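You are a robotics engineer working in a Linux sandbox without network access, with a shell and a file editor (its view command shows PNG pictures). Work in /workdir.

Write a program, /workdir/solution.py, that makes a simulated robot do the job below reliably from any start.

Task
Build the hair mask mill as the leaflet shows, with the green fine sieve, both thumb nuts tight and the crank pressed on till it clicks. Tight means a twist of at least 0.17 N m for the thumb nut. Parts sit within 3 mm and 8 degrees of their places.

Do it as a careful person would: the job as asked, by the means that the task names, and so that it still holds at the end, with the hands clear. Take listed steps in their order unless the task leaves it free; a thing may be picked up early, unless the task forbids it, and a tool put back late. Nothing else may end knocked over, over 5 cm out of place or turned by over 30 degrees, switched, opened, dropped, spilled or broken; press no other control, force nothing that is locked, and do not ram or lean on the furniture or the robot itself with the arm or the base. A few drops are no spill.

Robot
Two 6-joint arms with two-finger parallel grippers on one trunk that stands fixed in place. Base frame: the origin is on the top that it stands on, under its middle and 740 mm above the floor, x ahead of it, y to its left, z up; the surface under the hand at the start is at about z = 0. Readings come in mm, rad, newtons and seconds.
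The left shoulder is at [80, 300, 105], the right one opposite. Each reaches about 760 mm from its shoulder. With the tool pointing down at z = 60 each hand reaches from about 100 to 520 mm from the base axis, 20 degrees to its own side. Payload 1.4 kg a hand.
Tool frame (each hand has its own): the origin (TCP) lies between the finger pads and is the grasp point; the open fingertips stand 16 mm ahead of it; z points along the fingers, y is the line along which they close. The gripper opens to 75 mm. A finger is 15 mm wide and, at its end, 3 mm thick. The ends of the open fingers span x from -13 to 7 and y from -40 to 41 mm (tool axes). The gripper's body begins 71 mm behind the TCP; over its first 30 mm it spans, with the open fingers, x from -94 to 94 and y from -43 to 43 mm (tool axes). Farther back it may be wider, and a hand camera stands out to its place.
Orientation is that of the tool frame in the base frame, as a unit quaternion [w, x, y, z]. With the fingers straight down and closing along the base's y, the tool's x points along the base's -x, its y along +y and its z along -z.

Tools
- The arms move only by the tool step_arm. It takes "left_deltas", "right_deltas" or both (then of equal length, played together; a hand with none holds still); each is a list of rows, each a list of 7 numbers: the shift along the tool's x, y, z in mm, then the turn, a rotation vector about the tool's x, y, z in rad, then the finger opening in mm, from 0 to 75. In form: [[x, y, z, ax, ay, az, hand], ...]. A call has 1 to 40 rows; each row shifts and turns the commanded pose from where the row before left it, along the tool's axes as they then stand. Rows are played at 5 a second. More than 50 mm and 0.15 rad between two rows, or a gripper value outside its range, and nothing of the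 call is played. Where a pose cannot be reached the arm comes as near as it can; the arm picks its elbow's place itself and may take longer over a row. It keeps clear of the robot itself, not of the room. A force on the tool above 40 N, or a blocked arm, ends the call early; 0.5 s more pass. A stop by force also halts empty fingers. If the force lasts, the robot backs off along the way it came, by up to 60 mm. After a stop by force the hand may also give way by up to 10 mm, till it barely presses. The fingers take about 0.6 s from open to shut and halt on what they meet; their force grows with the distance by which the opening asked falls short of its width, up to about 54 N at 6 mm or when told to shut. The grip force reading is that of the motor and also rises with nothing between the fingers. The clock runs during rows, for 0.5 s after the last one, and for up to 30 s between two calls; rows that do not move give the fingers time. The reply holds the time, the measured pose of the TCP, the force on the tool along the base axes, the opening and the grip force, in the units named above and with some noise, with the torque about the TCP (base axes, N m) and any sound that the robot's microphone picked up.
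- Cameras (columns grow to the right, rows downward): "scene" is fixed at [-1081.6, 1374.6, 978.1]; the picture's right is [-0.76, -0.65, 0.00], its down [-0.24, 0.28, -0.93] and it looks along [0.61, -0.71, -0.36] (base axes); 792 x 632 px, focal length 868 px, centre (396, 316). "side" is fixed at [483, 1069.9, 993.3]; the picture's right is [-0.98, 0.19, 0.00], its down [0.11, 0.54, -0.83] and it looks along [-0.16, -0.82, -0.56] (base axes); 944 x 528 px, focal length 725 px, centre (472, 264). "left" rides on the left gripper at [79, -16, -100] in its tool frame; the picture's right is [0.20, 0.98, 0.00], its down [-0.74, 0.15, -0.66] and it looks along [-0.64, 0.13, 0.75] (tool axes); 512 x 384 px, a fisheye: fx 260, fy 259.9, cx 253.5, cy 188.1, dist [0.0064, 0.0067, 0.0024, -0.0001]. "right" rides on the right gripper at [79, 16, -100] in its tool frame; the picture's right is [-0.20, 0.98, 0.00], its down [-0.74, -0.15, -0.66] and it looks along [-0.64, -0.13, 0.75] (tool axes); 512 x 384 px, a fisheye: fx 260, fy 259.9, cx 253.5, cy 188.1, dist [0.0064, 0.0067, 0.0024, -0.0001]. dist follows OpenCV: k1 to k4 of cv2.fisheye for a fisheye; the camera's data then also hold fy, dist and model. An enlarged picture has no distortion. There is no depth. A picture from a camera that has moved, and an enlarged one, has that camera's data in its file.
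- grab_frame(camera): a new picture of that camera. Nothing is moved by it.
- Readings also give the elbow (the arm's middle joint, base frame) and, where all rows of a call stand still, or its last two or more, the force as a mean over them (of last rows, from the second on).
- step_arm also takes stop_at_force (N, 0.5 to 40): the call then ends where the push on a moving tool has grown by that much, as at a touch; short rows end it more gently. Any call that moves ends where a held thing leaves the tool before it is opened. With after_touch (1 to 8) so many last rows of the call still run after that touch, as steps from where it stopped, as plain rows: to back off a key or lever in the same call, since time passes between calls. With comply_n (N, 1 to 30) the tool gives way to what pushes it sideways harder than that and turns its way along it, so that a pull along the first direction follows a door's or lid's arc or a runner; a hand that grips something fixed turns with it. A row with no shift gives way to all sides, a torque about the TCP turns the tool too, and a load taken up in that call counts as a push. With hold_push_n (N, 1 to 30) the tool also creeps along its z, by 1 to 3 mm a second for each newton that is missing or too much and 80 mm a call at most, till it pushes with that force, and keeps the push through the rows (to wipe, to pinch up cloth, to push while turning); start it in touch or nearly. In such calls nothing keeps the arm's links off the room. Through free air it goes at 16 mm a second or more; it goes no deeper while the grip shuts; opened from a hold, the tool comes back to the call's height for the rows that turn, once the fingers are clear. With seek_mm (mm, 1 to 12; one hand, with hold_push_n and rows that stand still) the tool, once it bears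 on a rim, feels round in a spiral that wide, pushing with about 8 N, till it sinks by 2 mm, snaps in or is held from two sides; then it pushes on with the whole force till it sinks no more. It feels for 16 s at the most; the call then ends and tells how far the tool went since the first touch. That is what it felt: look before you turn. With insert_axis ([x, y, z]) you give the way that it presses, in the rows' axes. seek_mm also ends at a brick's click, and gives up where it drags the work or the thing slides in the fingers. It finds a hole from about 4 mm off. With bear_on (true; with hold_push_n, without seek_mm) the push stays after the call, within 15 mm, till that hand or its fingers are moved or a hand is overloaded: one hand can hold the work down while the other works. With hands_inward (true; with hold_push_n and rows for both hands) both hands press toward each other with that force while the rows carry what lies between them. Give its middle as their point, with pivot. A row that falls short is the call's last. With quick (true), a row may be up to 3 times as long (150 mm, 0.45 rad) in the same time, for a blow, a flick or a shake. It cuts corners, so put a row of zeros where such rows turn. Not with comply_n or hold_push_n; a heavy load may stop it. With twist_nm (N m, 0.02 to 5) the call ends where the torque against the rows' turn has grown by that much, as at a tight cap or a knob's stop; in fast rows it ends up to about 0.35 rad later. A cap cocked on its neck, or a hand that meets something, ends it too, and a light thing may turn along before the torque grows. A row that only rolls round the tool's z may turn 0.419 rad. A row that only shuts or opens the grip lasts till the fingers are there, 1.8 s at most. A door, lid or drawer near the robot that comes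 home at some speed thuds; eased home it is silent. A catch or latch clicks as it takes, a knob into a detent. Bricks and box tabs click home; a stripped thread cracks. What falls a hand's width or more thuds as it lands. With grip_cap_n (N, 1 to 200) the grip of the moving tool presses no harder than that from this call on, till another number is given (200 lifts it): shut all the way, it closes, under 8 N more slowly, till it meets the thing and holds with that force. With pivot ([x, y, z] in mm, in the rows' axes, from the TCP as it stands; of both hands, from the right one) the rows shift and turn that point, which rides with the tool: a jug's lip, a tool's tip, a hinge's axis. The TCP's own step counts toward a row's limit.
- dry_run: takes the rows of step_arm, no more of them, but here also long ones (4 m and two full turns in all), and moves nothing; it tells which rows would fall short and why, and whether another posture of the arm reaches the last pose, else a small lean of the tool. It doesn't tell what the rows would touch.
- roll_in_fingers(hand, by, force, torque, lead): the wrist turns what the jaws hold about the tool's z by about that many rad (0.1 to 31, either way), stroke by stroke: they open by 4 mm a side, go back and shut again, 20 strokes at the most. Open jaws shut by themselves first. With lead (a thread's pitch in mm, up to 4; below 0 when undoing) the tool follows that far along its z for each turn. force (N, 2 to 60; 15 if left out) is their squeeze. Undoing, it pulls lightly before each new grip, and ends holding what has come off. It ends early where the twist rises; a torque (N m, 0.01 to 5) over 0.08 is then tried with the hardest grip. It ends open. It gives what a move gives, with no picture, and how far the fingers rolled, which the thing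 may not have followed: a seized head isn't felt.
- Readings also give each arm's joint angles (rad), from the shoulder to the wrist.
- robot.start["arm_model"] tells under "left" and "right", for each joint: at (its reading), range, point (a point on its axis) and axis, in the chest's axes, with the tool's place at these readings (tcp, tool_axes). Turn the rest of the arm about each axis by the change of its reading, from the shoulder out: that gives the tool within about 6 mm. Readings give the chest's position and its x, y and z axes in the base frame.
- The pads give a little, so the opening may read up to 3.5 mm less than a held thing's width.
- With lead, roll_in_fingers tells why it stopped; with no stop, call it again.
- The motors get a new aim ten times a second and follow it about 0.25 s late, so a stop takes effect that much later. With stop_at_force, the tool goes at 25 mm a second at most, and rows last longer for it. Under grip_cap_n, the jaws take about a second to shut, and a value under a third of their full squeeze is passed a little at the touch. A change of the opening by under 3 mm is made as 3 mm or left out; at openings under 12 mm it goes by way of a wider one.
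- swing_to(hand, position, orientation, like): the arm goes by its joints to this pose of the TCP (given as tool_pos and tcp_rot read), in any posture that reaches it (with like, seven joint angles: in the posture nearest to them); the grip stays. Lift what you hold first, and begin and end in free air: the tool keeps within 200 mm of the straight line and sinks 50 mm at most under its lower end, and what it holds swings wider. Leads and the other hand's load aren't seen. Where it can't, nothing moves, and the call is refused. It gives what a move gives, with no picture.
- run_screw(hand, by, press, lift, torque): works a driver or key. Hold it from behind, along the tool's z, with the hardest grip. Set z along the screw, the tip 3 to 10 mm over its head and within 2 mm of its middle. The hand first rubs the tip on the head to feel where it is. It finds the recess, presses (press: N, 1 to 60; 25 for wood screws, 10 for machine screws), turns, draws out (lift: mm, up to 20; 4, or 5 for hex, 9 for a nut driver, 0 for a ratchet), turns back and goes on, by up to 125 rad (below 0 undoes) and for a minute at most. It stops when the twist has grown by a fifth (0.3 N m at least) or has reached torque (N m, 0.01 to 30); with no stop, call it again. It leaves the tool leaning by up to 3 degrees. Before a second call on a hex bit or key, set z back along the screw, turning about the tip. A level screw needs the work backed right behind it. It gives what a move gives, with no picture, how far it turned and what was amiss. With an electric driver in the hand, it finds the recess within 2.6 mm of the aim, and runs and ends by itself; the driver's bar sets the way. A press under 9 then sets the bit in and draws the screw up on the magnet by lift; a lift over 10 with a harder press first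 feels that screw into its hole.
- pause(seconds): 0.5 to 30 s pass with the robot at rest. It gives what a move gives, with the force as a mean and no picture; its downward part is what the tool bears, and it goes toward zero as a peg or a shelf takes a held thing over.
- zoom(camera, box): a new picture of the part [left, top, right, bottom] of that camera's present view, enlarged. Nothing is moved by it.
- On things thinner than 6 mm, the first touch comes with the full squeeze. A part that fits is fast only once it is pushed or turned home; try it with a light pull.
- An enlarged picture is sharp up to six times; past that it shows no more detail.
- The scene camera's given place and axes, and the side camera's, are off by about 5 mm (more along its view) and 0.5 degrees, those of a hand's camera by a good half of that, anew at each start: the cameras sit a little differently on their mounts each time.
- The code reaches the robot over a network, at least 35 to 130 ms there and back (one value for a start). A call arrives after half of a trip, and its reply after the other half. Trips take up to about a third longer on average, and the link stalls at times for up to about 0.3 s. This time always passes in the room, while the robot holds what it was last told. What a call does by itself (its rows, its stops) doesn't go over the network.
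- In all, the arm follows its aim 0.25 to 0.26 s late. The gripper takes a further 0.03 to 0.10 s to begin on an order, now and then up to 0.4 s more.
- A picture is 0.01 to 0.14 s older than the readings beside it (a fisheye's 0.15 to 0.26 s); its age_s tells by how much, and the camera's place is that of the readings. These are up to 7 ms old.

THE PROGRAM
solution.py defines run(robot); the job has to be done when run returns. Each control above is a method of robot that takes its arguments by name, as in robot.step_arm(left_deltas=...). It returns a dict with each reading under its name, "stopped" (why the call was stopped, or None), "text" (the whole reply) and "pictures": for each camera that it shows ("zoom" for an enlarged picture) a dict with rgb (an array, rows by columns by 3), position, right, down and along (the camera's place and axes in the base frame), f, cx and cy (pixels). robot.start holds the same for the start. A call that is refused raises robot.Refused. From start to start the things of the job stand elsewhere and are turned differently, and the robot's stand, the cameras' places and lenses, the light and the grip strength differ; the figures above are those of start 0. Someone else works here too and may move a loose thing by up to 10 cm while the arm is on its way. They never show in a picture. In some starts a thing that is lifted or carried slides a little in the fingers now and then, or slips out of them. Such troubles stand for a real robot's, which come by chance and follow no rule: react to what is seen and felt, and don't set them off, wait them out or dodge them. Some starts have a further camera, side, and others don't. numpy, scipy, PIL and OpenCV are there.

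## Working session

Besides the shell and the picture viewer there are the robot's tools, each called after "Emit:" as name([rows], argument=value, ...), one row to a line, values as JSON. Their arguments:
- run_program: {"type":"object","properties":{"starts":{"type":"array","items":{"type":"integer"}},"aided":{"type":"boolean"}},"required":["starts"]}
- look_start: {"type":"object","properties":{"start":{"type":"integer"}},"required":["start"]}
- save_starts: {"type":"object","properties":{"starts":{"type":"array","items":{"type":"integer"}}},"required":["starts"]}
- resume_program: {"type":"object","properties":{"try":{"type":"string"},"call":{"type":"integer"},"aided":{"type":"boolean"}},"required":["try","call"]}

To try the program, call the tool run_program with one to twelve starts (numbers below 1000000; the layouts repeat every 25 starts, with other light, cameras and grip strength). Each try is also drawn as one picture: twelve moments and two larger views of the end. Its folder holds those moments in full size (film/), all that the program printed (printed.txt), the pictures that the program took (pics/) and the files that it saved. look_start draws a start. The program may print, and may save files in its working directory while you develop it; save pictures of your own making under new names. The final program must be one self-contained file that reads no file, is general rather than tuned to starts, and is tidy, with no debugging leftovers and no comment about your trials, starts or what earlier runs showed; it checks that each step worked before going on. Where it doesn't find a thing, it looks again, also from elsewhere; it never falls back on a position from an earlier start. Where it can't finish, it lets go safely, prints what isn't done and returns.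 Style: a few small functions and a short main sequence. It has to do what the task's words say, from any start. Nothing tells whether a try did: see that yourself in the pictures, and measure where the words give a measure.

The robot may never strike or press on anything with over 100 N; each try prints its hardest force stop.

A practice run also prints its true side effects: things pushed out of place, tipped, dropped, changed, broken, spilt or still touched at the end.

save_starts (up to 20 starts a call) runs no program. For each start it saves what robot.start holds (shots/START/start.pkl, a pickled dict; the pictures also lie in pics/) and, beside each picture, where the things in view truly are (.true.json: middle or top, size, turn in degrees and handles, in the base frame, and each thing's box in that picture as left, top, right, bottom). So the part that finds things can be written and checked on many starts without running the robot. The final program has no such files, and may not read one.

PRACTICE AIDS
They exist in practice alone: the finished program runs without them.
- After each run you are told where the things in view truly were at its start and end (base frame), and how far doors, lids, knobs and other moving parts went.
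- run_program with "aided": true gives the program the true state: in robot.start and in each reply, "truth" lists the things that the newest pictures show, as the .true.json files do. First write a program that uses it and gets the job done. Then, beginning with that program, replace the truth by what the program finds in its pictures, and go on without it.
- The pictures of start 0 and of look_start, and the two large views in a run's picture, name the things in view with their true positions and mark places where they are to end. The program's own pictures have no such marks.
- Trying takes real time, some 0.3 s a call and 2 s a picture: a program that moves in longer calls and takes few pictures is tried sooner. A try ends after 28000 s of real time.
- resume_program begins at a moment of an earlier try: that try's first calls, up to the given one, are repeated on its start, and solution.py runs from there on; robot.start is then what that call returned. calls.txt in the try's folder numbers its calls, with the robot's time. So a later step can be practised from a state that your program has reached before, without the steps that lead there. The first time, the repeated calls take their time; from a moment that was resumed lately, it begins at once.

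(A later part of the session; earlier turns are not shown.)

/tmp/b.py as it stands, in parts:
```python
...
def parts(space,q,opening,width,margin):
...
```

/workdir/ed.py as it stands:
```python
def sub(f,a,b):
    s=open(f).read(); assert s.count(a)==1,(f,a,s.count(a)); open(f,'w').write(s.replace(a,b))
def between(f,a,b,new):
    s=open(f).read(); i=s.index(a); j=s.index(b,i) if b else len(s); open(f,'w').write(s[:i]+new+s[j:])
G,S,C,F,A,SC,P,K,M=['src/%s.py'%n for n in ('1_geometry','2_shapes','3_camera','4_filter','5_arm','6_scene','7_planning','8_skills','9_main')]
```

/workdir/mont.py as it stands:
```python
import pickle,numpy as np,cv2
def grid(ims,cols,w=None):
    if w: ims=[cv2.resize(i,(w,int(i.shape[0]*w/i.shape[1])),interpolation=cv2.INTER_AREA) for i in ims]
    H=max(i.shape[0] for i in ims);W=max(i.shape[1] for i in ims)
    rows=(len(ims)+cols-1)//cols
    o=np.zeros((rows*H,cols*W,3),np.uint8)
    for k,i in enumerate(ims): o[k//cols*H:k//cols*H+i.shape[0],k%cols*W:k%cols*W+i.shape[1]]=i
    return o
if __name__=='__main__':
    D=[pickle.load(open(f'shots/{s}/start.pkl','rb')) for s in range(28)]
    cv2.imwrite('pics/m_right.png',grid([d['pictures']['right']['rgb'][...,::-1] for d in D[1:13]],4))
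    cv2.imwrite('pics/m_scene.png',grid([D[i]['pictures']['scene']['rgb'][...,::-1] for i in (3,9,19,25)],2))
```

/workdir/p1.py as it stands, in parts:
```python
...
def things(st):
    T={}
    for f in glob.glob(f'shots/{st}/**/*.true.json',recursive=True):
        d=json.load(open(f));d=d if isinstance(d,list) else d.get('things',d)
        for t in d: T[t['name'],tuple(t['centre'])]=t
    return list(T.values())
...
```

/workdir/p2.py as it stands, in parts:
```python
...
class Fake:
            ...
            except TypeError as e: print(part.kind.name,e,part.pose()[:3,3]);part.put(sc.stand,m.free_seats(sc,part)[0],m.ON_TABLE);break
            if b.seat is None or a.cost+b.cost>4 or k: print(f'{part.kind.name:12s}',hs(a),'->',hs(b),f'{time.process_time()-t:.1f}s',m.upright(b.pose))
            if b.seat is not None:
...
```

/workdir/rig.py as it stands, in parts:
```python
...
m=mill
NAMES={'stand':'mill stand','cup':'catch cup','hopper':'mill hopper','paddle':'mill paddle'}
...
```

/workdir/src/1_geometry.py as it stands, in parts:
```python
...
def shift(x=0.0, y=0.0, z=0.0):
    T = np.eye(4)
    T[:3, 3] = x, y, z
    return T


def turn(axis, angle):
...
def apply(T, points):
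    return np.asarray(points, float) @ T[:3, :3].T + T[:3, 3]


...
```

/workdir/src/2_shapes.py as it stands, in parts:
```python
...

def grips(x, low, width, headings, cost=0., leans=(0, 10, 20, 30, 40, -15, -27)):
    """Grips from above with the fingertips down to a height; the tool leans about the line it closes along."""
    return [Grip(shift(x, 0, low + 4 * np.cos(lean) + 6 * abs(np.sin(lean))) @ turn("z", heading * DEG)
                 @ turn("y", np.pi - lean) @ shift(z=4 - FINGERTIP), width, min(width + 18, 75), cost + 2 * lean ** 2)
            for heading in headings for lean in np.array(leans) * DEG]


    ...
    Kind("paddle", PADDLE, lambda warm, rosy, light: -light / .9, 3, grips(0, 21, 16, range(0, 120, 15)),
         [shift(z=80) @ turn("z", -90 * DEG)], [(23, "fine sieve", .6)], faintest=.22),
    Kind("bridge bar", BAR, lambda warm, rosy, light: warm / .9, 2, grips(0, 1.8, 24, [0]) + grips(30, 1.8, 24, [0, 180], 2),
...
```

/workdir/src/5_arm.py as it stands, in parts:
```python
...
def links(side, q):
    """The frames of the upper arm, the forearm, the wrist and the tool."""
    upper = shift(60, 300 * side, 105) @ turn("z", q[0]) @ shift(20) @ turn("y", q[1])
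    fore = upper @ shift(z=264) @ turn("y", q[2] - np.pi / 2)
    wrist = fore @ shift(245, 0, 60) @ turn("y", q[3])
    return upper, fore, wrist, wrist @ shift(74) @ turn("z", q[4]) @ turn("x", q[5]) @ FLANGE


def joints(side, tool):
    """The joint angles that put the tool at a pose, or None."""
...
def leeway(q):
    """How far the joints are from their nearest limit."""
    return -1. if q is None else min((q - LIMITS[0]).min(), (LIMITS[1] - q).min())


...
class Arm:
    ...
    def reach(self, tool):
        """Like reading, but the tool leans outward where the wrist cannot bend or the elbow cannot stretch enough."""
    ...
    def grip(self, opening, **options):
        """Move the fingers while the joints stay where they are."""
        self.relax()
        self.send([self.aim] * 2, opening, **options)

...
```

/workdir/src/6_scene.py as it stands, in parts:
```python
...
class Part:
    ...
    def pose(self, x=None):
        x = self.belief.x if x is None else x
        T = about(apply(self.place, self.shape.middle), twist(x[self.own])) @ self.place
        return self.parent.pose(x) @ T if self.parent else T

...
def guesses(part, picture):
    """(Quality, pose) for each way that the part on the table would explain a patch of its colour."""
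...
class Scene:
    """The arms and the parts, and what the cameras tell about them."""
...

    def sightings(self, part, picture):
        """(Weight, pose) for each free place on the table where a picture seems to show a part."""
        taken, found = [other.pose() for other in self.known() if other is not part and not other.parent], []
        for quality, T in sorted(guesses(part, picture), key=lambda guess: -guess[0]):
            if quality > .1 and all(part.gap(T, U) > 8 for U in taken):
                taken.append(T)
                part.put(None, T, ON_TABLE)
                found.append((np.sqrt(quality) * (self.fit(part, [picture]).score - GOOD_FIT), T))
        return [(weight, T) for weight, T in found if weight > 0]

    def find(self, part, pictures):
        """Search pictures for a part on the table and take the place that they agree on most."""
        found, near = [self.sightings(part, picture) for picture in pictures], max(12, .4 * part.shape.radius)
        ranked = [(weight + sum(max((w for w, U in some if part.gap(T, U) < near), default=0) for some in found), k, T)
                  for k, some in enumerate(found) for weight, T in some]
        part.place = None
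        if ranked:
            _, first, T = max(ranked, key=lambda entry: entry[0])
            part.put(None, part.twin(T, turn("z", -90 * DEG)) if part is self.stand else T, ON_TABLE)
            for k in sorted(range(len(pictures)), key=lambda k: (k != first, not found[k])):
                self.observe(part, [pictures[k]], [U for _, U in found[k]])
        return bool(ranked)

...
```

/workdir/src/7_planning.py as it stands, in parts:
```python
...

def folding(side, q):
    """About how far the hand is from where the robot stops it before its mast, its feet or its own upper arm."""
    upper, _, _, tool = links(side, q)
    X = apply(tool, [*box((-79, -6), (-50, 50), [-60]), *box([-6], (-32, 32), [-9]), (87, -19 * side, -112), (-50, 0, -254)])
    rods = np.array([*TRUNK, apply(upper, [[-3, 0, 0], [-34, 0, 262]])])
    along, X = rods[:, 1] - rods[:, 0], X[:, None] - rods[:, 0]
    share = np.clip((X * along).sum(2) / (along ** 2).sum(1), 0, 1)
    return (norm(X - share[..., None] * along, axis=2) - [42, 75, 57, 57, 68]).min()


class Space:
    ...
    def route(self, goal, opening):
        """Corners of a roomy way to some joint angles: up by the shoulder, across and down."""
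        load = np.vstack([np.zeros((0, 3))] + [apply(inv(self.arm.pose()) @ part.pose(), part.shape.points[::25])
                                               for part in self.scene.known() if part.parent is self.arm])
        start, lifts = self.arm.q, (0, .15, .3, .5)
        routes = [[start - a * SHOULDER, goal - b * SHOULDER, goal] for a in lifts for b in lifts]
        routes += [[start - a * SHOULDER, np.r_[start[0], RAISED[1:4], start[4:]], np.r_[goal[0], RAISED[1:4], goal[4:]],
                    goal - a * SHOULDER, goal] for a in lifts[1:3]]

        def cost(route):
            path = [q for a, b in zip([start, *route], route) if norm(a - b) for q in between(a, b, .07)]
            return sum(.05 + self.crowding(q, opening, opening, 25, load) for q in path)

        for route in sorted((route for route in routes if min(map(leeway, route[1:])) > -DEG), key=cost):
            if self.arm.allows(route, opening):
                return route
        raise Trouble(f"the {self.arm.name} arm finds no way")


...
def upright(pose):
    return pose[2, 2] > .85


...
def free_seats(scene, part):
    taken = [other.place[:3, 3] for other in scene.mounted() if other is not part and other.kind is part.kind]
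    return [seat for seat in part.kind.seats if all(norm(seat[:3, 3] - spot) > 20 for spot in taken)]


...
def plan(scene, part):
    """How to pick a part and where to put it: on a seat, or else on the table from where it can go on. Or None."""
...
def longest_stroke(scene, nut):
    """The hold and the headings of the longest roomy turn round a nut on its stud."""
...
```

```bash
cd /workdir; cat lay.py; grep -E "find|plan" runs/029_start124/log.txt | head -30 | cut -c1-200; awk '$1>=627 && $1<=700' runs/029_start122/log.txt | cut -c1-220
```

```text
import json,glob,pickle,sys
import numpy as np
def things(s):
    T={}
    for f in glob.glob(f'shots/{s}/pics/*.true.json'):
        for t in json.load(open(f))['things']:
            T[(t['name'],tuple(t['centre']))]=t
    return list(T.values())
if __name__=='__main__':
  for s in range(28):
    d=pickle.load(open(f'shots/{s}/start.pkl','rb'))
    print('==',s,{c:np.round(p['position']).tolist() for c,p in d['pictures'].items()})
    print('   ','; '.join(f"{t['name']} {t['centre'][0]:.0f},{t['centre'][1]:.0f},{t['centre'][2]:.0f} y{t['yaw']:.0f}"+(f" t{t['tilt']}" if t['tilt'] else '') for t in sorted(things(s),key=lambda t:t['name']) if 'comb' not in t['name']))
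  38 find stand True [271.  44.   0.] true [281.0, 48.0, 70.0] y-90.0 t0 3.5s
  38 find cup True [348. -96.  -0.] true [358.0, -92.0, 29.0] y-77.0 t0 1.2s
  38 find hopper True [ 314. -257.   -0.] true [324.0, -252.0, 23.0] y-26.0 t0 1.7s
  38 find fine sieve True [  70. -169.    0.] true [80.0, -166.0, 13.0] y63.0 t0 2.0s
  38 find paddle True [ 136. -336.   -0.] true [149.0, -333.0, 36.0] y57.0 t0 1.6s
  38 find bridge bar True [390.  49.  -0.] true [399.0, 53.0, 5.0] y118.0 t0 1.1s
  38 find thumb nut True [253. 222.  -0.] true [262.0, 225.0, 7.0] y78.0 t0 1.5s
  38 find thumb nut True [145. -12.  -0.] true [154.0, -9.0, 7.0] y-107.0 t0 1.4s
  38 find spacer ring True [101. -49.   0.] true [111.0, -45.0, 5.0] y27.0 t0 1.1s
  38 find crank True [99. 82. 10.] true [121.0, 108.0, 10.0] y108.0 t90 3.8s
  38  plan cup right z[ 0.07  0.16 -0.98] y[-0.92  0.39  0.  ] at [349. -97.  -0.] c0.1 -> right z[ 0.05  0.17 -0.98] y[-0.96  0.26  0.  ] at [272.  44.  15.] c0.1 0.8s
  75  plan hopper right z[ 0.16 -0.08 -0.98] y[ 0.44  0.9  -0.  ] at [ 314. -257.   -0.] c0.1 -> right z[ 0.    0.17 -0.98] y[-1.  0. -0.] at [272.  44.  74.] c0.5 0.1s
 106  plan fine sieve right z[-0. -0. -1.] y[-0.84  0.54  0.  ] at [  70. -170.    0.] c1.8 -> right z[ 0.  0. -1.] y[-0.26 -0.97 -0.  ] at [272.  44.  77.] c1.4 1.2s
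 139  plan paddle right z[ 0.12 -0.13 -0.98] y[ 0.72  0.69 -0.  ] at [ 136. -336.   -0.] c11.5 -> right z[ 0.12  0.12 -0.98] y[-0.71  0.71  0.  ] at [272.  43.  80.] c0.7 1.1s
 141  plan paddle right z[-0.44  0.13 -0.89] y[ 0.28  0.96 -0.  ] at [ 136. -336.   -0.] c12.0 -> right z[-0.44 -0.12 -0.89] y[-0.26  0.97  0.  ] at [ 210. -245.    0.] c0.4 1.3s
 143  plan paddle right z[-0.33 -0.31 -0.89] y[-0.69  0.72 -0.  ] at [ 136. -336.   -0.] c12.4 -> right z[-0.44  0.12 -0.89] y[0.26 0.97 0.  ] at [ 210. -245.    0.] c0.5 1.2s
 145  plan paddle right z[ 0.17  0.04 -0.98] y[-0.24  0.97 -0.  ] at [ 136. -336.   -0.] c17.1 -> right z[-0.04  0.17 -0.98] y[-0.97 -0.26 -0.  ] at [272.  43.  80.] c1.6 1.1s
 147  plan paddle right z[ 0.08 -0.15 -0.98] y[ 0.88  0.48 -0.  ] at [ 136. -336.   -0.] c20.0 -> right z[ 0.15  0.09 -0.98] y[-0.5   0.87  0.  ] at [272.  43.  80.] c0.9 1.1s
 149  plan paddle right z[-0.44 -0.11 -0.89] y[-0.24  0.97 -0.  ] at [ 136. -336.   -0.] c16.0 -> right z[-0.32 -0.32 -0.89] y[-0.71  0.71  0.  ] at [ 210. -245.    0.] c0.4 1.3s
 151  plan paddle right z[-0.13 -0.12 -0.98] y[ 0.69 -0.72  0.  ] at [ 136. -336.   -0.] c22.0 -> right z[ 0.05  0.17 -0.98] y[-0.97  0.26 -0.  ] at [272.  43.  80.] c0.8 1.1s
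 153  plan paddle right z[-0. -0. -1.] y[-0.48  0.88 -0.  ] at [ 136. -336.   -0.] c18.0 -> right z[ 0. -0. -1.] y[0.5  0.87 0.  ] at [ 210. -245.    0.] c0.1 1.4s
 155  plan paddle right z[-0.22  0.13 -0.97] y[ 0.52  0.85 -0.  ] at [ 136. -336.   -0.] c23.1 -> right z[ 0.26 -0.   -0.97] y[-0. -1. -0.] at [272.  43.  80.] c1.5 1.1s
 157  plan paddle right z[-0.07 -0.25 -0.97] y[-0.96  0.28 -0.  ] at [ 136. -336.   -0.] c23.4 -> right z[ 0.25 -0.07 -0.97] y[-0.26 -0.97 -0.  ] at [272.  43.  80.] c2.1 1.1s
 159  plan paddle right z[ 0.43 -0.26 -0.87] y[ 0.52  0.85 -0.  ] at [ 136. -336.   -0.] c25.4 -> right z[ 0.25  0.43 -0.87] y[-0.86  0.5  -0.  ] at [272.  43.  80.] c0.9 1.1s
 161  plan paddle right z[-0.   -0.17 -0.98] y[ 1.   -0.02 -0.  ] at [ 136. -336.   -0.] c24.2 -> right z[ 0.17  0.   -0.98] y[0. 1. 0.] at [272.  43.  80.] c2.2 1.1s
 163  plan paddle right z[ 0.49  0.12 -0.87] y[-0.24  0.97 -0.  ] at [ 136. -336.   -0.] c26.7 -> right z[-0.13  0.48 -0.87] y[-0.97 -0.26 -0.  ] at [272.  43.  80.] c1.0 1.1s
 165  plan paddle right z[-0.19 -0.18 -0.97] y[-0.69  0.72 -0.  ] at [ 136. -336.   -0.] c23.1 -> right z[-0.25  0.07 -0.97] y[0.26 0.97 0.  ] at [ 210. -245.    0.] c0.2 1.3s
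 167  plan paddle right z[-0.09 -0.15 -0.98] y[ 0.85 -0.52  0.  ] at [ 136. -336.   -0.] c28.5 -> right z[ 0.    0.17 -0.98] y[-1.  0. -0.] at [272.  43.  80.] c1.1 1.1s
 169  plan paddle right z[ 0.12 -0.13 -0.98] y[ 0.72  0.69 -0.  ] at [ 136. -336.   -0.] c29.0 -> right z[ 0.12  0.12 -0.98] y[-0.71  0.71  0.  ] at [272.  43.  80.] c0.7 1.2s
 171  plan paddle right z[-0.45  0.01 -0.89] y[ 0.02  1.   -0.  ] at [ 136. -336.   -0.] c24.5 -> right z[-0.39 -0.23 -0.89] y[-0.5   0.87  0.  ] at [ 210. -245.    0.] c0.4 1.4s
 627    obs stand True [0.52] 445 move [-1.1  0.8  1.3] [ 0.1 -0.1 -0.5] 0.2s
 627    obs spacer ring True [0.57] 202 move [ 0.6  0.  -1. ] [ 0.4 -0.2 -0.1] 0.0s
 627   SEATED True
 627   rel spacer ring [-0.5  0.   0.1  0.4 -0.2  0. ] true [229.0, -102.0, 134.0] y174.0 t0
 627 MOUNT crank t=1050 cpu=103
 627  plan crank right z[-0.43 -0.1  -0.9 ] y[-0.23  0.97 -0.  ] at [89. 25. 10.] c0.1 -> right z[ 0.    0.72 -0.69] y[-1.  0. -0.] at [206. 105.   3.] c0.2 0.7s
 629  PICK crank true [105.0, 43.0, 10.0] y103.0 t90
 630   route 3 0.5s
 631   follow right [1.18 0.74 1.26 1.44 0.33 0.91] err [-0.2 -0.3 -0.6  0.7 -0.4 -0. ] F [-2.6, -8.6, -0.8]
 633    obs crank True [0.72] 136 move [ 0.5 -0.7  0.3] [ 0.   2.5 -0.1] 0.1s
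 633    obs crank True [0.5] 136 move [ 0.1  0.3 -0.5] [ 0.  -0.2  0. ] 0.0s
 633   find crank True [89. 23. 10.] true [105.0, 43.0, 10.0] y103.0 t90 0.6s
 634   follow right [1.18 0.76 1.32 1.37 0.33 0.89] err [-0.1 -0.4  0.1 -0.2 -0.2  0.1] F [0.1, 0.5, 2.2]
 636   obs crank True [0.61] 258 move [-0.1  0.2  0. ] [-0.  0.  0.] 0.0s
 637   follow right [1.18 0.77 1.33 1.35 0.33 0.89] err [-0.1 -0.5  0.5 -0.4 -0.2  0.2] F [-0.3, -0.7, 3.1]
 637   settle 1.41 -> 1.41 in 0
 639   grip 0 -> 18.9 33.4
 640   follow right [1.18 0.74 1.29 1.4  0.33 0.9 ] err [-0.   0.9 -0.1 -0.1  0.   0. ] F [0.7, 0.2, -4.1]
 642   obs crank True [0.65] 222 move [ 0.2  1.1 -0.6] [-0.8 -0.8  0.1] 0.1s
 642  SET_DOWN crank true [104.0, 42.0, 25.0] y102.0 t90
 643   route 3 0.5s
 644   follow right [ 1.24  0.13  2.09  0.16  0.2  -0.23] err [-0.1  0.1 -0.4  0.8 -0.2  0. ] F [3.0, 7.3, -0.7]
 646   obs crank True [0.68] 222 move [-0. -0. -0.] [ 0.2 -0.   0.1] 0.0s
 647   follow right [ 1.24  0.18  2.16  0.04  0.19 -0.22] err [ 0.1  0.1 -0.5  0.2 -0.  -0. ] F [0.1, -0.2, 5.3]
 649   grip 38 -> 38.0 0.1
 650   follow right [ 1.24  0.13  2.08  0.17  0.2  -0.23] err [-0.1 -0.1  0.8 -0.7 -0.  -0. ] F [-0.3, 0.4, -4.0]
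 650  plan crank right z[ 0.17  0.   -0.98] y[-0.  1.  0.] at [207. 108.   0.] c0.2 -> right z[-0.    0.17 -0.98] y[-1.   -0.02 -0.  ] at [231. -97. 139.] c2.0 0.1s
 652  PICK crank true [191.0, 104.0, 19.0] y173.0 t0
 653   route 3 0.6s
 654   follow right [ 1.2   0.65  1.16  1.29 -0.19  1.2 ] err [-0.  -0.4  0.3  0.2 -0.3  0.1] F [-4.0, -8.8, -2.4]
 656   find crank False   0.4s
 656  TROUBLE in pick the crank is not where it was
 656  >> Trying again: the crank is not where it was.
 656  RECOVER crank 
 658   grip 36.8 -> 38.0 0.1
 659   follow right [ 1.2   0.67  0.94  1.49 -0.19  1.21] err [ 0.1 -0.1 -0.1  0.2  0.  -0. ] F [-4.1, -11.5, -5.8]
 659  SEARCH crank 
 660   route 3 0.6s
 661   follow right [ 0.  -0.6  1.4  1.4  0.   0. ] err [-1.  -1.1  0.6  0.1  1.1 -0.5] F [0.2, 3.9, 4.7]
 662    !! dry_run ['left hand would fall short: row 3 (row 3: joint 4 at its end (1 is at the shoulder); short by 21.0 mm and 0.07 rad; another posture of the arm reaches the last pose)'] []
 663   route 3 0.5s
 665   follow left [-0.42 -0.36  1.98  1.38 -0.56 -1.92] err [-0.1  0.3  0.6 -0.8  0.3 -0.5] F [-0.8, 0.3, 2.5]
 667   route 3 0.5s
 668     !! step_arm ['left hand out of reach, approached as far as the arm can: row 23 (row 23: joint 4 at its end (1 is at the shoulder); short by 21.0 mm and 0.14 rad)'] []
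 669    TROUBLE in send the left arm was stopped: out of reach
 669  >> Trying again: the left arm was stopped: out of reach.
 669  SEARCH crank 
 670   route 3 0.4s
 671   follow left [-0.42 -0.36  1.98  1.38 -0.56 -1.92] err [-0.1  0.5 -0.  -0.3  0.4  0.3] F [-0.1, 2.7, 3.2]
 673   route 3 0.3s
 674   follow left [ 0.14 -0.06  1.73  1.24 -0.58 -1.93] err [-0.3 -0.4 -0.1 -0.2  0.3 -0.4] F [-4.3, -2.1, -3.0]
 675    obs crank True [0.7] 183 move [ 5.4 -0.9  0.1] [-0.  -0.  12.5] 0.1s
 675    obs crank True [0.64] 157 move [ 1.  -0.4 -0.1] [ 0.1 -0.  -0.7] 0.0s
 675   find crank True [208. 106.  -0.] true [191.0, 104.0, 19.0] y173.0 t0 0.6s
 675  plan crank right z[ 0.64 -0.07 -0.77] y[ 0.11  0.99 -0.  ] at [208. 106.  -0.] c1.7 -> right z[-0.01  0.64 -0.77] y[-1.   -0.02 -0.  ] at [231. -97. 139.] c2.6 0.1s
 676  route 3 0.6s
 677  follow left [ 0.  -0.6  1.4  1.4  0.   0. ] err [-0.3  0.  -0.5 -0.   0.5  1.3] F [-1.1, 1.4, -0.7]
 679  PICK crank true [191.0, 104.0, 19.0] y173.0 t0
 680   route 3 0.7s
 681   follow right [ 1.41  0.58  1.33  1.2  -0.72  1.51] err [ 0.3  0.3 -0.3 -0.6  0.3  0. ] F [0.3, -9.2, -1.2]
 683    obs crank True [0.6] 154 move [0.  0.2 2.9] [ 0.  -0.  -5.8] 0.0s
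 683    obs crank True [0.4] 156 move [ 0.  -0.1  0.1] [-0.  -0.   0.7] 0.0s
 683   find crank True [208. 108.  -0.] true [191.0, 104.0, 19.0] y173.0 t0 0.4s
 684   follow right [ 1.41  0.61  1.46  1.03 -0.72  1.49] err [ 0.1  0.1 -0.2  0.   0.1 -0.2] F [-1.5, 0.5, 3.0]
 686   obs crank True [0.48] 302 move [-0.1  0.2  1.2] [-0.  -0.  -0.1] 0.0s
 687   follow right [ 1.4   0.62  1.47  1.01 -0.72  1.49] err [ 0.1 -0.   0.3 -0.1  0.1  0. ] F [-1.2, -2.7, 2.8]
 688   settle 1.93 -> 1.42 in 1
 690   grip 0 -> 19.4 30.9
 691   follow right [ 1.41  0.59  1.43  1.08 -0.72  1.5 ] err [ 0.   0.8 -0.1  0.1  0.  -0. ] F [0.2, -0.1, -4.1]
 693   obs crank True [0.18, 0.43] 298 move [-1.5 -6.4 -0.7] [-1.9  2.1 -4.1] 0.2s
 693  FIT_ON crank true [189.0, 104.0, 29.0] y173.0 t11
 694   route 3 1.0s
 695   follow right [ 0.63 -0.31  1.88  1.19  0.51 -0.91] err [-0.1  0.7  0.1  0.  -0.2 -0.3] F [-0.2, 0.6, 1.8]
 697   obs crank True [0.38, 0.57] 268 move [ 0.5 -0.2 -0.8] [0.5 8.3 4.2] 0.3s
 697   obs stand True [0.51] 121 move [-1.2  1.1  0.3] [ 0.2  0.1 -0.1] 0.2s
 697   obs cup False [0.22] 9 move [0. 0. 0.] [0. 0. 0.] 0.0s
 697   obs hopper True [0.5] 315 move [ 0.1 -0.9 -1.3] [-0.1  0.2  0.1] 0.1s
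 697   obs fine sieve False [0.08] 46 move [0. 0. 0.] [0. 0. 0.] 0.1s
 697   obs paddle False [0.19] 56 move [0. 0. 0.] [0. 0. 0.] 0.1s
 697   obs bridge bar True [0.8] 187 move [ 0.2 -0.1  0.1] [ 0.  -0.  -0.4] 0.1s
 697   obs thumb nut False [0.28] 14 move [0. 0. 0.] [0. 0. 0.] 0.0s
 697   obs thumb nut True [0.68] 129 move [-0.1 -0.1 -0.2] [-0. -0.  0.] 0.0s
 697   obs spacer ring True [0.59] 126 move [-0.6 -0.2 -0.1] [ 0.2  0.1 -0.1] 0.0s
 698   follow right [ 0.72 -0.26  1.85  1.2   0.34 -0.78] err [-0.1  0.4  0.2  0.1 -0.3  0. ] F [-1.5, -3.1, -4.9]
 698   THREAD crank true [230.0, -123.0, 175.0] y-91.0 t1
 700    obs crank True [0.53] 270 move [-0.  -0.  -0.1] [0.1 0.1 0.1] 0.1s
 700    obs stand True [0.53] 93 move [ 0.2  0.2 -0. ] [0. 0. 0.] 0.2s
 700    obs cup True [0.8] 26 move [-0.   0.2  0.2] [-0.  0.  0.] 0.1s
 700    obs hopper True [0.51] 216 move [-0.1 -0.4  0.1] [ 0.1  0.  -0. ] 0.1s
 700    obs fine sieve False [0.18] 33 move [0. 0. 0.] [0. 0. 0.] 0.1s
 700    obs paddle False [0.28] 30 move [0. 0. 0.] [0. 0. 0.] 0.0s
 700    obs bridge bar True [0.57] 297 move [ 0.3  0.  -0.1] [-0.1 -0.  -0. ] 0.1s
 700    obs thumb nut False [0.26] 14 move [0. 0. 0.] [0. 0. 0.] 0.0s
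 700    obs thumb nut True [0.7] 74 move [-0.   0.1  0.1] [-0.  0. -0.] 0.0s
 700    obs spacer ring True [0.55] 64 move [ 0.   0.1 -0. ] [0.  0.1 0. ] 0.0s
```

View /workdir/runs/029_start124/film.png

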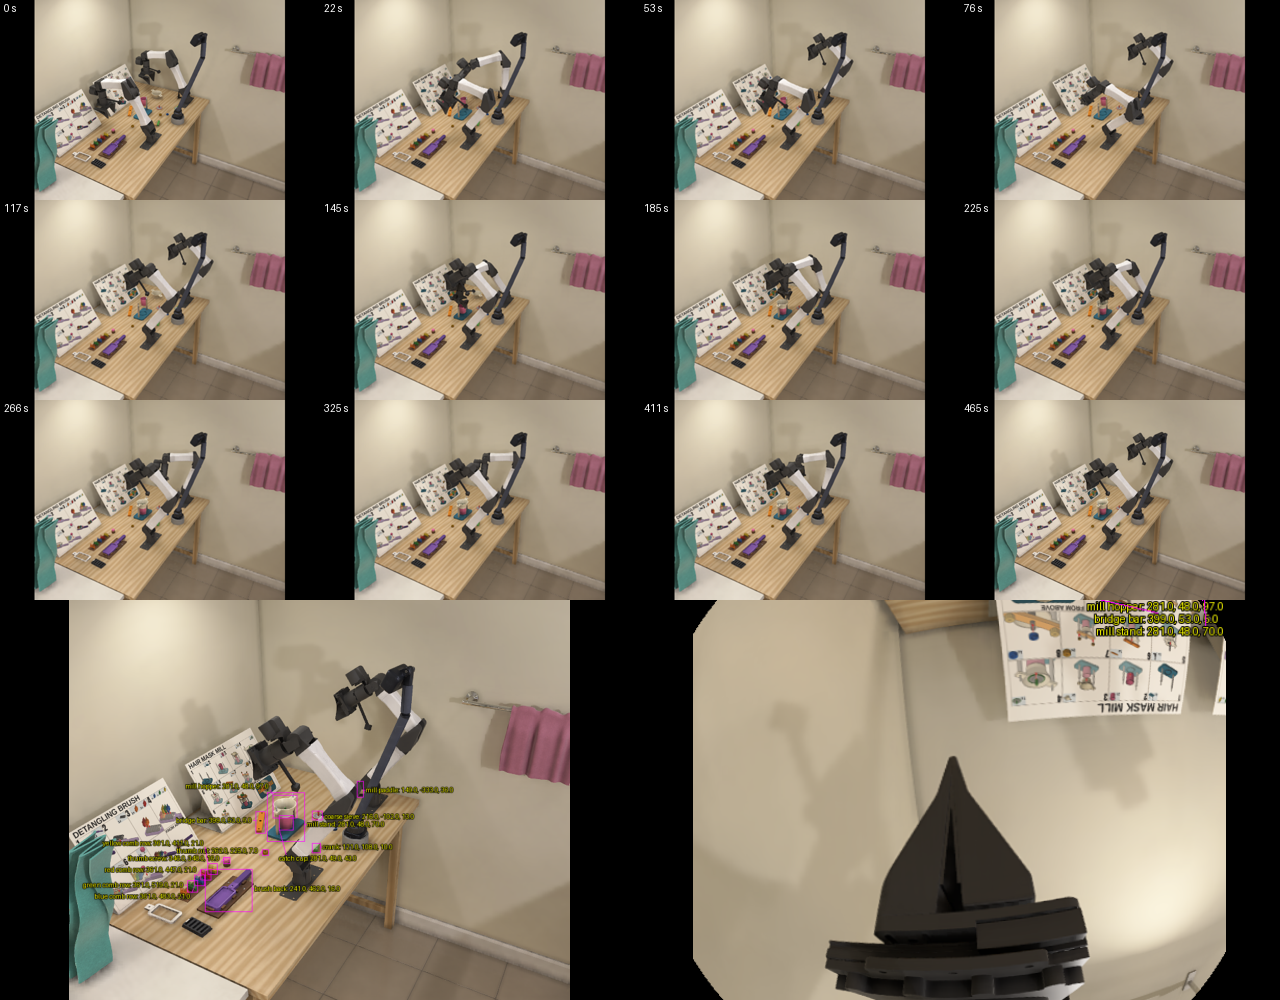

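```bash
cd /workdir; grep -E "rel paddle|obs paddle True" runs/029_start122/log.txt | cut -c1-150 | awk 'NR<16 || NR%6==0' | head -40; awk '$1>=378 && $1<=403' runs/029_start122/log.txt | grep -v " obs " | cut -c1-200; ls runs/029_start122/pics | sed -n '215,226p'
```

```text
 148   obs paddle True [0.42, 0.41] 446 move [-1.3 -1.9 -1.4] [-0.   0.5 -0.1] 0.4s
 151   obs paddle True [0.45] 440 move [-0.3 -0.5 -1.2] [-0.   0.1 -0.2] 0.1s
 157   obs paddle True [0.54] 342 move [-0.3 -0.2 -1.6] [-0.2 -0.3 -0.1] 0.1s
 161   obs paddle True [0.51] 344 move [-0.   0.1 -0.4] [-0.1 -0.2 -0.1] 0.1s
 164    obs paddle True [0.5] 344 move [ 0.  -0.  -0.2] [-0.   0.  -0.1] 0.1s
 168    obs paddle True [0.51] 346 move [ 0.  -0.  -0.1] [-0.  -0.  -0.1] 0.1s
 171    obs paddle True [0.51] 346 move [ 0.   0.  -0.1] [-0.  0. -0.] 0.1s
 171    rel paddle [ 0.4  0.3 27.1  0.1 -0.6 -0.4] true [227.0, -101.0, 142.0] y-93.0 t0
 174    obs paddle True [0.51] 346 move [ 0.   0.  -0.1] [ 0. -0. -0.] 0.1s
 174    rel paddle [ 0.5  0.4 16.2  2.7 -1.7 -0.4] true [228.0, -100.0, 131.0] y-93.0 t3
 174   rel paddle [ 0.5  0.4 16.2  2.7 -1.7 -0.4] true [228.0, -100.0, 131.0] y-93.0 t3
 174   rel paddle [ 0.5  0.4 16.2  2.7 -1.7 -0.4] true [228.0, -100.0, 131.0] y-93.0 t3
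 175   rel paddle [-0.8  0.9  1.6 -0.1  0.2 -0.2] true [228.0, -103.0, 116.0] y-93.0 t1
 175   rel paddle [-0.8  0.9  1.6 -0.1  0.2 -0.2] true [228.0, -103.0, 116.0] y-93.0 t1
 180    obs paddle True [0.4, 0.47] 446 move [ 1.  -0.6 -1.1] [-0.2  0.2  0. ] 0.5s
 206    obs paddle True [0.45] 88 move [0.  0.1 0. ] [ 0.  0. -0.] 0.1s
 259    obs paddle True [0.37] 16 move [0. 0. 0.] [ 0.  0. -0.] 0.1s
 315  obs paddle True [0.38] 120 move [-0.1  0.1  0.1] [ 0. -0.  0.] 0.1s
 369  obs paddle True [0.43] 123 move [-0.   0.1  0. ] [-0. -0. -0.] 0.1s
 443    obs paddle True [0.39] 115 move [ 0.1 -0.1  0.1] [0.  0.1 0. ] 0.1s
 519  obs paddle True [0.5] 19 move [ 0. -0.  0.] [0. 0. 0.] 0.0s
 573  obs paddle True [0.36] 21 move [-0.  0. -0.] [ 0. -0. -0.] 0.0s
 378  rel thumb nut [0.5 0.4 0.1 0.1 0.  0. ] true [230.0, -41.0, 137.0] y170.0 t0
 380  grip 0 -> 21.8 44.7
 382  follow right [ 0.95  0.17  1.52  1.45 -0.2   1.44] err [ 0.2 -0.3  0.3 -0.6 -0.6 -1.1] F [-0.1, 1.1, 0.0]
 384  grip 33 -> 32.8 0.1
 385  follow right [ 1.03  0.17  1.52  1.45  0.14 -1.41] err [-0.  -0.1  0.3  0.2  0.3  0.5] F [-3.0, -5.9, -4.2]
 387  rel thumb nut [ 0.5  0.4 -0.2  0.1  0.1 -0. ] true [230.0, -41.0, 137.0] y5.0 t0
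 389  grip 0 -> 21.4 44.8
 390    !! step_arm ['stopped in row 4 (right hand): the torque grew by the amount asked; the commanded pose is now the measured one'] ['stopped in row 4 (right hand)']
 391  follow right [ 0.95  0.17  1.52  1.45 -0.2   1.43] err [   4.1   -0.1    0.1   -2.6   19.1 -148.5] F [-0.2, -0.2, -0.5]
 393  grip 33 -> 33.5 0.0
 394  follow right [ 1.03  0.17  1.52  1.45  0.14 -1.41] err [-0.1 -0.   0.3  0.   0.3  0.4] F [-2.1, -5.8, -5.5]
 396  rel thumb nut [ 0.4  0.4 -0.3  0.   0.1  0. ] true [230.0, -41.0, 137.0] y-9.0 t0
 398  grip 0 -> 21.8 44.3
 399    !! step_arm ['stopped in row 5 (right hand): the torque grew by the amount asked; the commanded pose is now the measured one'] ['stopped in row 5 (right hand)']
 400  follow right [ 0.95  0.17  1.53  1.45 -0.2   1.43] err [   4.2   -0.1    0.1   -3.5   19.2 -143.4] F [0.8, -0.1, 0.4]
 402  grip 33 -> 33.4 0.1
 403  follow right [ 1.02  0.18  1.4   1.49  0.13 -1.07] err [ 0.1 -0.4  0.5 -0.   0.  -0. ] F [-3.8, -5.0, -5.2]
 403 MOUNT thumb nut t=668 cpu=75
 403  plan thumb nut right z[ 0.11  0.14 -0.98] y[-0.79  0.61  0.  ] at [216.  47.  -0.] c0.1 -> right z[ 0.15  0.09 -0.98] y[-0.52  0.85  0.  ] at [ 234. -157.  130.] c1.4 0.8s
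266_zoom.json
266_zoom.png
268_right.json
268_right.png
269_zoom.json
269_zoom.png
275_right.json
275_right.png
276_zoom.json
276_zoom.png
279_right.json
279_right.png
```

```bash
cd /workdir; cat ov.py; ls runs/029_start122/ov | tail -15; grep -n "zoom\|grab" runs/029_start122/calls.txt | awk -F: '{print NR, $2}' | awk '$2>=650 && $2<=660'
```

```text
import sys,cv2,glob,numpy as np
from mont import grid
run=glob.glob('runs/'+sys.argv[1]+'*')[0];fs=sorted(glob.glob(run+'/ov/*.jpg'));ims=[]
z=sys.argv[2]=='z'
for n in sys.argv[3:]:
    f=min(fs,key=lambda f:abs(int(f[-8:-4])-int(n)));im=cv2.imread(f);im=im[:,-512:].copy() if z else im
    cv2.putText(im,f[-8:-4],(5,20),0,.6,(255,0,0),2);ims.append(im)
cv2.imwrite('pics/a.png',grid(ims,3 if z else 1 if len(ims)<3 else 2))
0621.jpg
0627.jpg
0633.jpg
0636.jpg
0642.jpg
0646.jpg
0656.jpg
0683.jpg
0686.jpg
0693.jpg
0697.jpg
0700.jpg
0704.jpg
0707.jpg
0716.jpg
219 655 1084.4 s grab_frame
220 656 1084.5 s zoom
```

```bash
cd /workdir; ls runs/029_start122/pics | grep -E "^65[56]"; ./r - <<'EOF'
import cv2,numpy as np
d='runs/029_start122/'
a=cv2.imread(d+'pics/655_right.png');b=cv2.imread(d+'pics/656_zoom.png');c=cv2.imread(d+'ov/0683.jpg')[:,-512:];e=cv2.imread(d+'ov/0686.jpg')[:,-512:];f=cv2.imread(d+'ov/0693.jpg')[:,-512:];g=cv2.imread(d+'ov/0697.jpg')[:,-512:]
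a=np.pad(a,((0,128),(0,0),(0,0)))
cv2.imwrite('pics/a.png',np.vstack([np.hstack([a,b,c]),np.hstack([e,f,g])]))
EOF
grep -E "true" runs/029_start122/log.txt | grep -i paddle | tail -3 | cut -c1-160
```

```text
655_right.json
655_right.png
656_zoom.json
656_zoom.png
 175   rel paddle [-0.8  0.9  1.6 -0.1  0.2 -0.2] true [228.0, -103.0, 116.0] y-93.0 t1
 175   rel paddle [-0.8  0.9  1.6 -0.1  0.2 -0.2] true [228.0, -103.0, 116.0] y-93.0 t1
 180   rel paddle [-0.5  1.   0.1 -0.1  0.1  0.1] true [228.0, -103.0, 116.0] y-93.0 t0
```

View /workdir/pics/a.png

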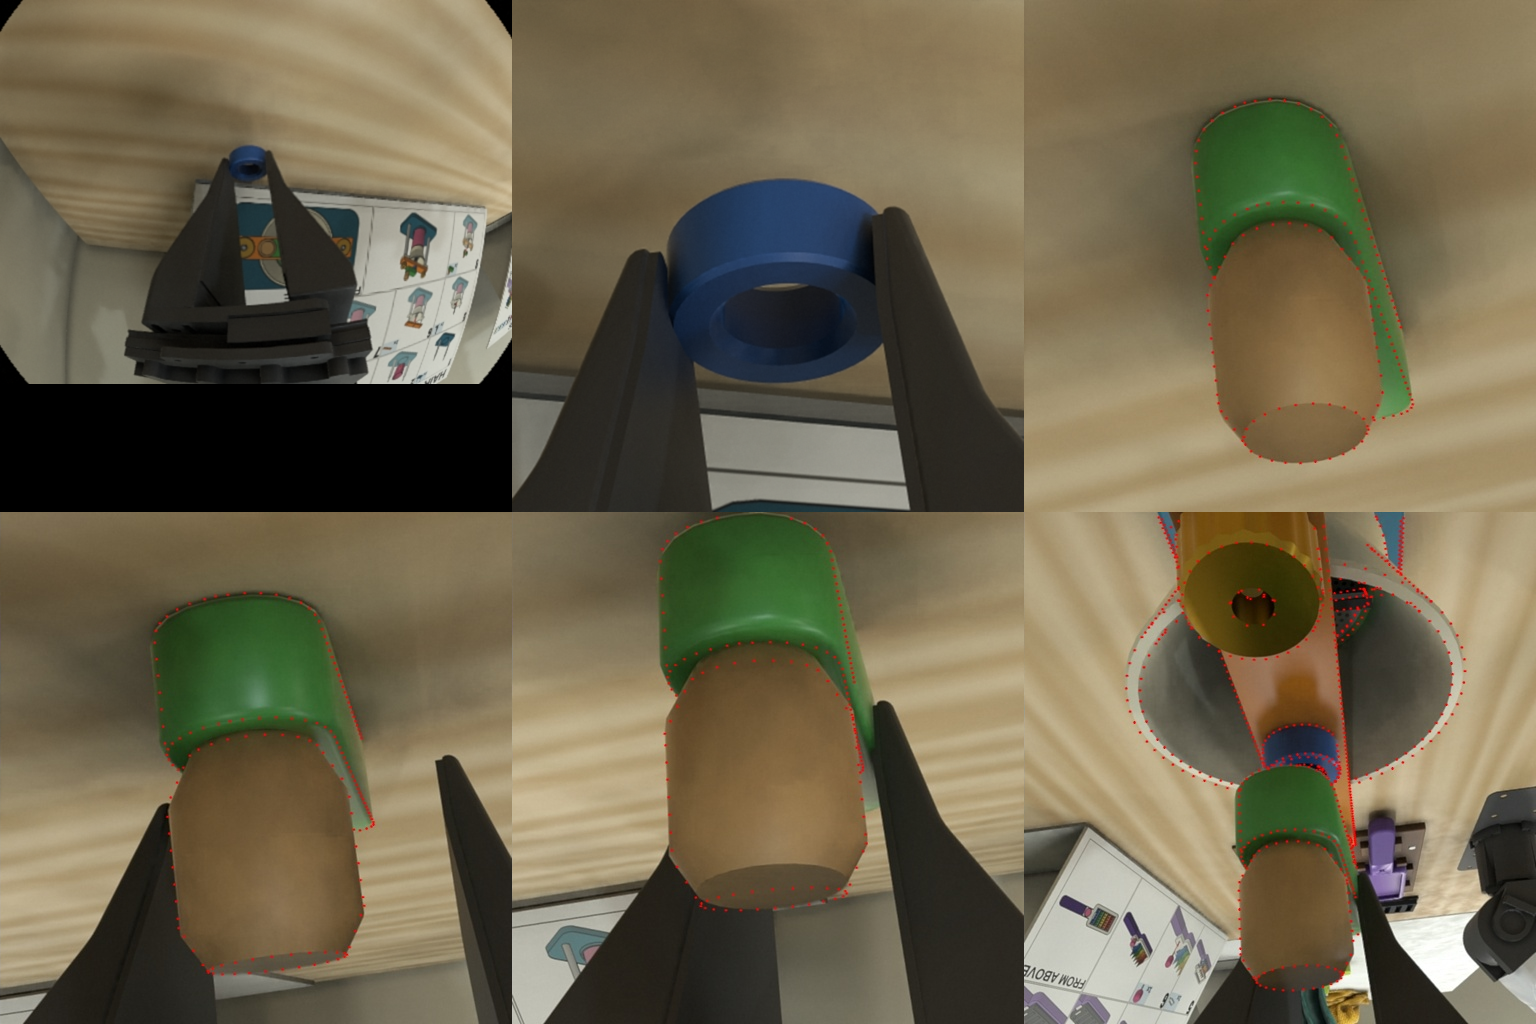

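```bash
cd /workdir; cat > h1.py <<'EOF'
from rig import *
def scan(xy,low,side,dx=0):
    out=[]
    for lean in range(-55,90,5):
        best=(-99,0,None)
        for h in range(0,360,5):
            g=m.grips(0,low,16,[h],leans=[lean])[0]
            T=m.shift(xy[0]+dx,xy[1])@g.tool
            qs=[m.joints(side,m.shift(z=z)@T) for z in (0,30,65)]
            if m.leeway(qs[0])<2*m.DEG or m.leeway(qs[2])<-10*m.DEG: continue
            f=min(m.folding(side,q) for q in qs)
            if f>best[0]: best=(round(f),h,qs[0])
        if best[2] is not None: out.append((lean,*best))
    return out
for side in (-1,1):
  for dx in (-12,0):
    print('side',side,dx)
    for o in scan((149,-333),21,side,dx): print('  ',*o)
EOF
./r h1.py
```

```text
side -1 -12
   -55 16 330 [-0.48  0.54  2.16  1.4   0.03  0.02]
   -50 13 330 [-0.48  0.45  2.2   1.37  0.03  0.03]
   -45 11 325 [-0.54  0.36  2.24  1.33  0.05  0.05]
   -40 8 320 [-0.59  0.26  2.28  1.3   0.07  0.08]
   -35 5 315 [-0.64  0.16  2.32  1.26  0.08  0.12]
   -30 2 315 [-0.63  0.07  2.36  1.24  0.08  0.13]
   -25 0 310 [-0.68 -0.04  2.4   1.21  0.08  0.18]
   -20 -2 310 [-0.66 -0.14  2.44  1.18  0.07  0.2 ]
   -15 -4 305 [-0.69 -0.25  2.48  1.16  0.07  0.26]
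   -10 -5 305 [-0.66 -0.36  2.52  1.15  0.05  0.29]
   -5 -6 305 [-0.63 -0.47  2.55  1.14  0.03  0.33]
   0 -7 305 [-0.59 -0.58  2.59  1.13 -0.    0.37]
   5 -7 310 [-0.52 -0.68  2.61  1.13 -0.03  0.35]
   10 -11 315 [-0.45 -0.8   2.64  1.13 -0.06  0.33]
   15 -13 315 [-0.39 -0.91  2.67  1.15 -0.1   0.38]
   20 -13 320 [-0.32 -1.04  2.69  1.16 -0.13  0.36]
   25 -15 320 [-0.21 -1.15  2.71  1.19 -0.2   0.45]
   30 -12 325 [-0.11 -1.29  2.73  1.23 -0.24  0.44]
   35 -10 325 [ 0.2  -1.36  2.74  1.31 -0.43  0.71]
   40 -25 340 [-1.29 -1.48  2.75  1.42  0.55 -0.81]
side -1 0
   -55 25 325 [-0.52  0.56  2.12  1.42  0.07  0.05]
   -50 23 325 [-0.52  0.48  2.15  1.39  0.07  0.06]
   -45 21 320 [-0.57  0.38  2.2   1.34  0.09  0.09]
   -40 18 315 [-0.62  0.29  2.24  1.3   0.11  0.13]
   -35 15 315 [-0.61  0.19  2.28  1.27  0.1   0.14]
   -30 13 310 [-0.65  0.09  2.33  1.23  0.11  0.19]
   -25 11 310 [-0.64 -0.01  2.37  1.2   0.1   0.21]
   -20 8 310 [-0.62 -0.1   2.41  1.18  0.08  0.23]
   -15 7 305 [-0.65 -0.21  2.45  1.15  0.08  0.3 ]
   -10 5 305 [-0.62 -0.32  2.49  1.13  0.06  0.34]
   -5 4 305 [-0.59 -0.42  2.53  1.11  0.03  0.37]
   0 1 310 [-0.52 -0.52  2.56  1.1  -0.    0.36]
   5 -1 310 [-0.47 -0.63  2.59  1.09 -0.03  0.4 ]
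   10 -5 315 [-0.4  -0.73  2.62  1.09 -0.06  0.38]
   15 -7 315 [-0.34 -0.85  2.65  1.1  -0.11  0.43]
   20 -8 320 [-0.27 -0.97  2.68  1.11 -0.14  0.4 ]
   25 -11 320 [-0.17 -1.08  2.71  1.13 -0.22  0.49]
   30 -10 325 [-0.08 -1.21  2.74  1.16 -0.25  0.47]
   35 -13 325 [ 0.13 -1.3   2.75  1.21 -0.4   0.64]
   40 -14 355 [-1.24 -1.29  2.76  1.34  0.63 -1.04]
side 1 -12
   45 -15 265 [-1.41  1.    0.85  0.52 -0.17  0.17]
   50 -10 250 [-1.36  0.99  0.91  0.45 -0.42  0.38]
   55 -5 240 [-1.32  1.01  0.92  0.42 -0.61  0.51]
   60 1 230 [-1.28  1.09  0.8   0.5  -0.81  0.65]
   65 2 230 [-1.26  1.04  0.97  0.29 -0.87  0.59]
   70 5 225 [-1.23  1.08  0.93  0.26 -1.01  0.62]
   75 9 220 [-1.21  1.15  0.85  0.24 -1.15  0.63]
   80 13 215 [-1.19  1.25  0.72  0.25 -1.28  0.63]
   85 14 215 [-1.18  1.23  0.9  -0.18 -1.33  0.37]
side 1 0
   45 -4 270 [-1.41  1.    0.85  0.51 -0.12  0.12]
   50 2 250 [-1.34  1.    0.88  0.47 -0.43  0.4 ]
   55 7 240 [-1.3   1.03  0.87  0.46 -0.63  0.53]
   60 10 235 [-1.27  1.03  0.91  0.38 -0.76  0.58]
   65 14 230 [-1.24  1.06  0.91  0.33 -0.89  0.61]
   70 17 225 [-1.21  1.11  0.87  0.31 -1.03  0.64]
   75 21 220 [-1.19  1.19  0.77  0.32 -1.16  0.67]
   80 22 220 [-1.18  1.16  0.93  0.01 -1.22  0.5 ]
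   85 26 215 [-1.16  1.26  0.83 -0.11 -1.35  0.4 ]
```

```bash
cd /workdir; cat > /tmp/e.py <<'EOF'
from ed import *
sub(S,'leans=(0, 10, 20, 30, 40, -15, -27)','leans=(0, 10, 20, 30, 40, -15, -27, -38)')
sub(S,'''[(23, "fine sieve", .6)], faintest=.22),''','''[(23, "fine sieve", .6)], faintest=.22,
         spares=grips(0, 48, 9.2, range(0, 120, 15), 1, (-15, -30, -45, -55))),''')
sub(P,'''def folding(side, q):''','''def outreach(q):
    """How far ahead of the arm's upright axis the wrist ends; it cannot be steered across that axis."""
    return (links(0, q * [0, 1, 1, 1, 0, 0])[3] @ inv(FLANGE))[0, 3] - 60


def folding(side, q):''')
sub(P,'''        for route in sorted((route for route in routes if min(map(leeway, route[1:])) > -DEG), key=cost):
''','''        routes = [route for route in routes if min(map(leeway, route[1:])) > -DEG and min(map(outreach, route)) > 40]
        for route in sorted(routes, key=cost):
''')
sub(SC,'''    def sightings(self, part, picture):''','''    def sightings(self, part, picture, hints):''')
sub(SC,'''sorted(guesses(part, picture), key''','''sorted([*guesses(part, picture), *hints], key''')
sub(SC,'''        found, near = [self.sightings(part, picture) for picture in pictures], max(12, .4 * part.shape.radius)
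''','''        hints, near = [] if part.place is None else [(.3, part.pose())], max(12, .4 * part.shape.radius)
        found = [self.sightings(part, picture, hints) for picture in pictures]
''')
EOF
./r /tmp/e.py; cat > p6.py <<'EOF'
# offline planner on true layouts (no room but the right wall)
import rig,sys,time,lay
from rig import *
from p2 import Fake
def scene(st,dx):
    rig.R=Fake(0);sc=m.Scene(rig.R);T=lay.things(st)+(lay.things(st+25) if st<3 else []);used=[]
    for p in sc.parts:
        ts=[t for t in T if t['name']==NAMES.get(p.kind.name,p.kind.name) and t['centre'] not in used]
        if not ts: print('  no truth for',p.kind.name);continue
        t=ts[0];used.append(t['centre']);rest=p.kind.rests[1] if t['tilt'] else np.eye(4)
        c=m.apply(rest,(p.shape.low+p.shape.high)/2)
        p.put(None,m.shift(t['centre'][0]+dx,t['centre'][1])@m.turn('z',t['yaw']*m.DEG)@m.shift(-c[0],-c[1])@rest,m.ON_TABLE)
    y=sc.stand.pose()[1,3] if sc.stand.place is not None else -300
    solid=(m.CELLS[...,1]<y-480)|(m.CELLS[...,0]>sc.stand.pose()[0,3]+260 if sc.stand.place is not None else False)
    sc.room=10*np.where(solid,1-m.distance_transform_edt(solid),m.distance_transform_edt(~solid))
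    for a in sc.arms: a.q=m.PARKED
    return sc
def hs(h): return f"{h.arm.name[0]} lean{np.degrees(np.arccos(-(h.pose@h.grip.tool)[2,2])):.0f} at {h.pose[:2,3].round(0)} c{h.cost:.1f} f{m.folding(h.arm.side,h.arm.reach(h.pose@h.grip.tool)):.0f}"
if __name__=='__main__':
  dx=float(sys.argv[1])
  for st in map(int,sys.argv[2:]):
    print('==',st,flush=True);sc=scene(st,dx)
    if sc.stand.place is None: continue
    for part in sc.parts[1:]:
        if part.place is None:
            part.put(sc.stand,m.free_seats(sc,part)[0],m.ON_TABLE);continue
        for k in range(4):
            t=time.process_time();r=m.plan(sc,part)
            if not r: print('  NONE',part.kind.name,part.pose()[:3,3]);part.put(sc.stand,m.free_seats(sc,part)[0],m.ON_TABLE);break
            a,b=r
            if a.cost+b.cost>6: print(f'  {part.kind.name:12s}',hs(a),'->',hs(b),f'{time.process_time()-t:.1f}s')
            if b.seat is not None:
                part.put(sc.stand,m.inv(sc.stand.pose())@b.pose,m.ON_TABLE)
                if part.kind is m.THUMB_NUT:
                    try:
                        h,hd=m.longest_stroke(sc,part)
                        if np.ptp(hd)<140*m.DEG: print('  stroke',h.arm.name,np.degrees(np.ptp(hd)).round())
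                    except m.Trouble as e: print('  STROKE',e)
                break
            part.put(None,b.pose@m.inv(b.grip.tilt) if b.grip.tilt is not None and m.upright(b.pose) else b.pose,m.ON_TABLE)
EOF
(./r p6.py -12 $(seq 0 24) > a.txt 2>&1 &) ; ./r p6.py 12 $(seq 0 24) > b.txt 2>&1; sleep 10; echo MINUS; cat a.txt | tr '\n' '~' | sed 's/~==/\n==/g; s/~/\n/g' | grep -v "^== [0-9]*$" -B1 | grep -v "^--"; echo PLUS;  grep -v "^== [0-9]*$" -B1 b.txt | grep -v "^--" | grep -v "no truth"
```

```text
MINUS
== 1
  no truth for stand
== 2
  no truth for stand
== 4
  no truth for stand
== 5
  no truth for stand
  no truth for thumb nut
== 6
  no truth for stand
== 7
  no truth for stand
== 8
  no truth for stand
== 9
  no truth for stand
== 10
  no truth for stand
  no truth for spacer ring
== 11
  no truth for stand
== 12
  no truth for stand
== 13
  no truth for stand
== 14
  paddle       r lean15 at [  55. -422.] c1.9 f7 -> r lean15 at [ 319. -202.] c4.4 f149 1.1s
== 15
  no truth for stand
== 16
  no truth for stand
== 17
  no truth for stand
== 18
  no truth for stand
== 19
  no truth for stand
== 20
  no truth for stand
== 21
  no truth for stand
== 22
  no truth for stand
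== 23
  no truth for stand
== 24
  no truth for stand
PLUS
== 1
== 2
== 4
== 5
== 6
== 7
== 8
== 9
== 10
== 11
== 12
== 13
== 15
== 16
== 17
== 18
== 19
== 20
== 21
== 22
== 23
== 24
```

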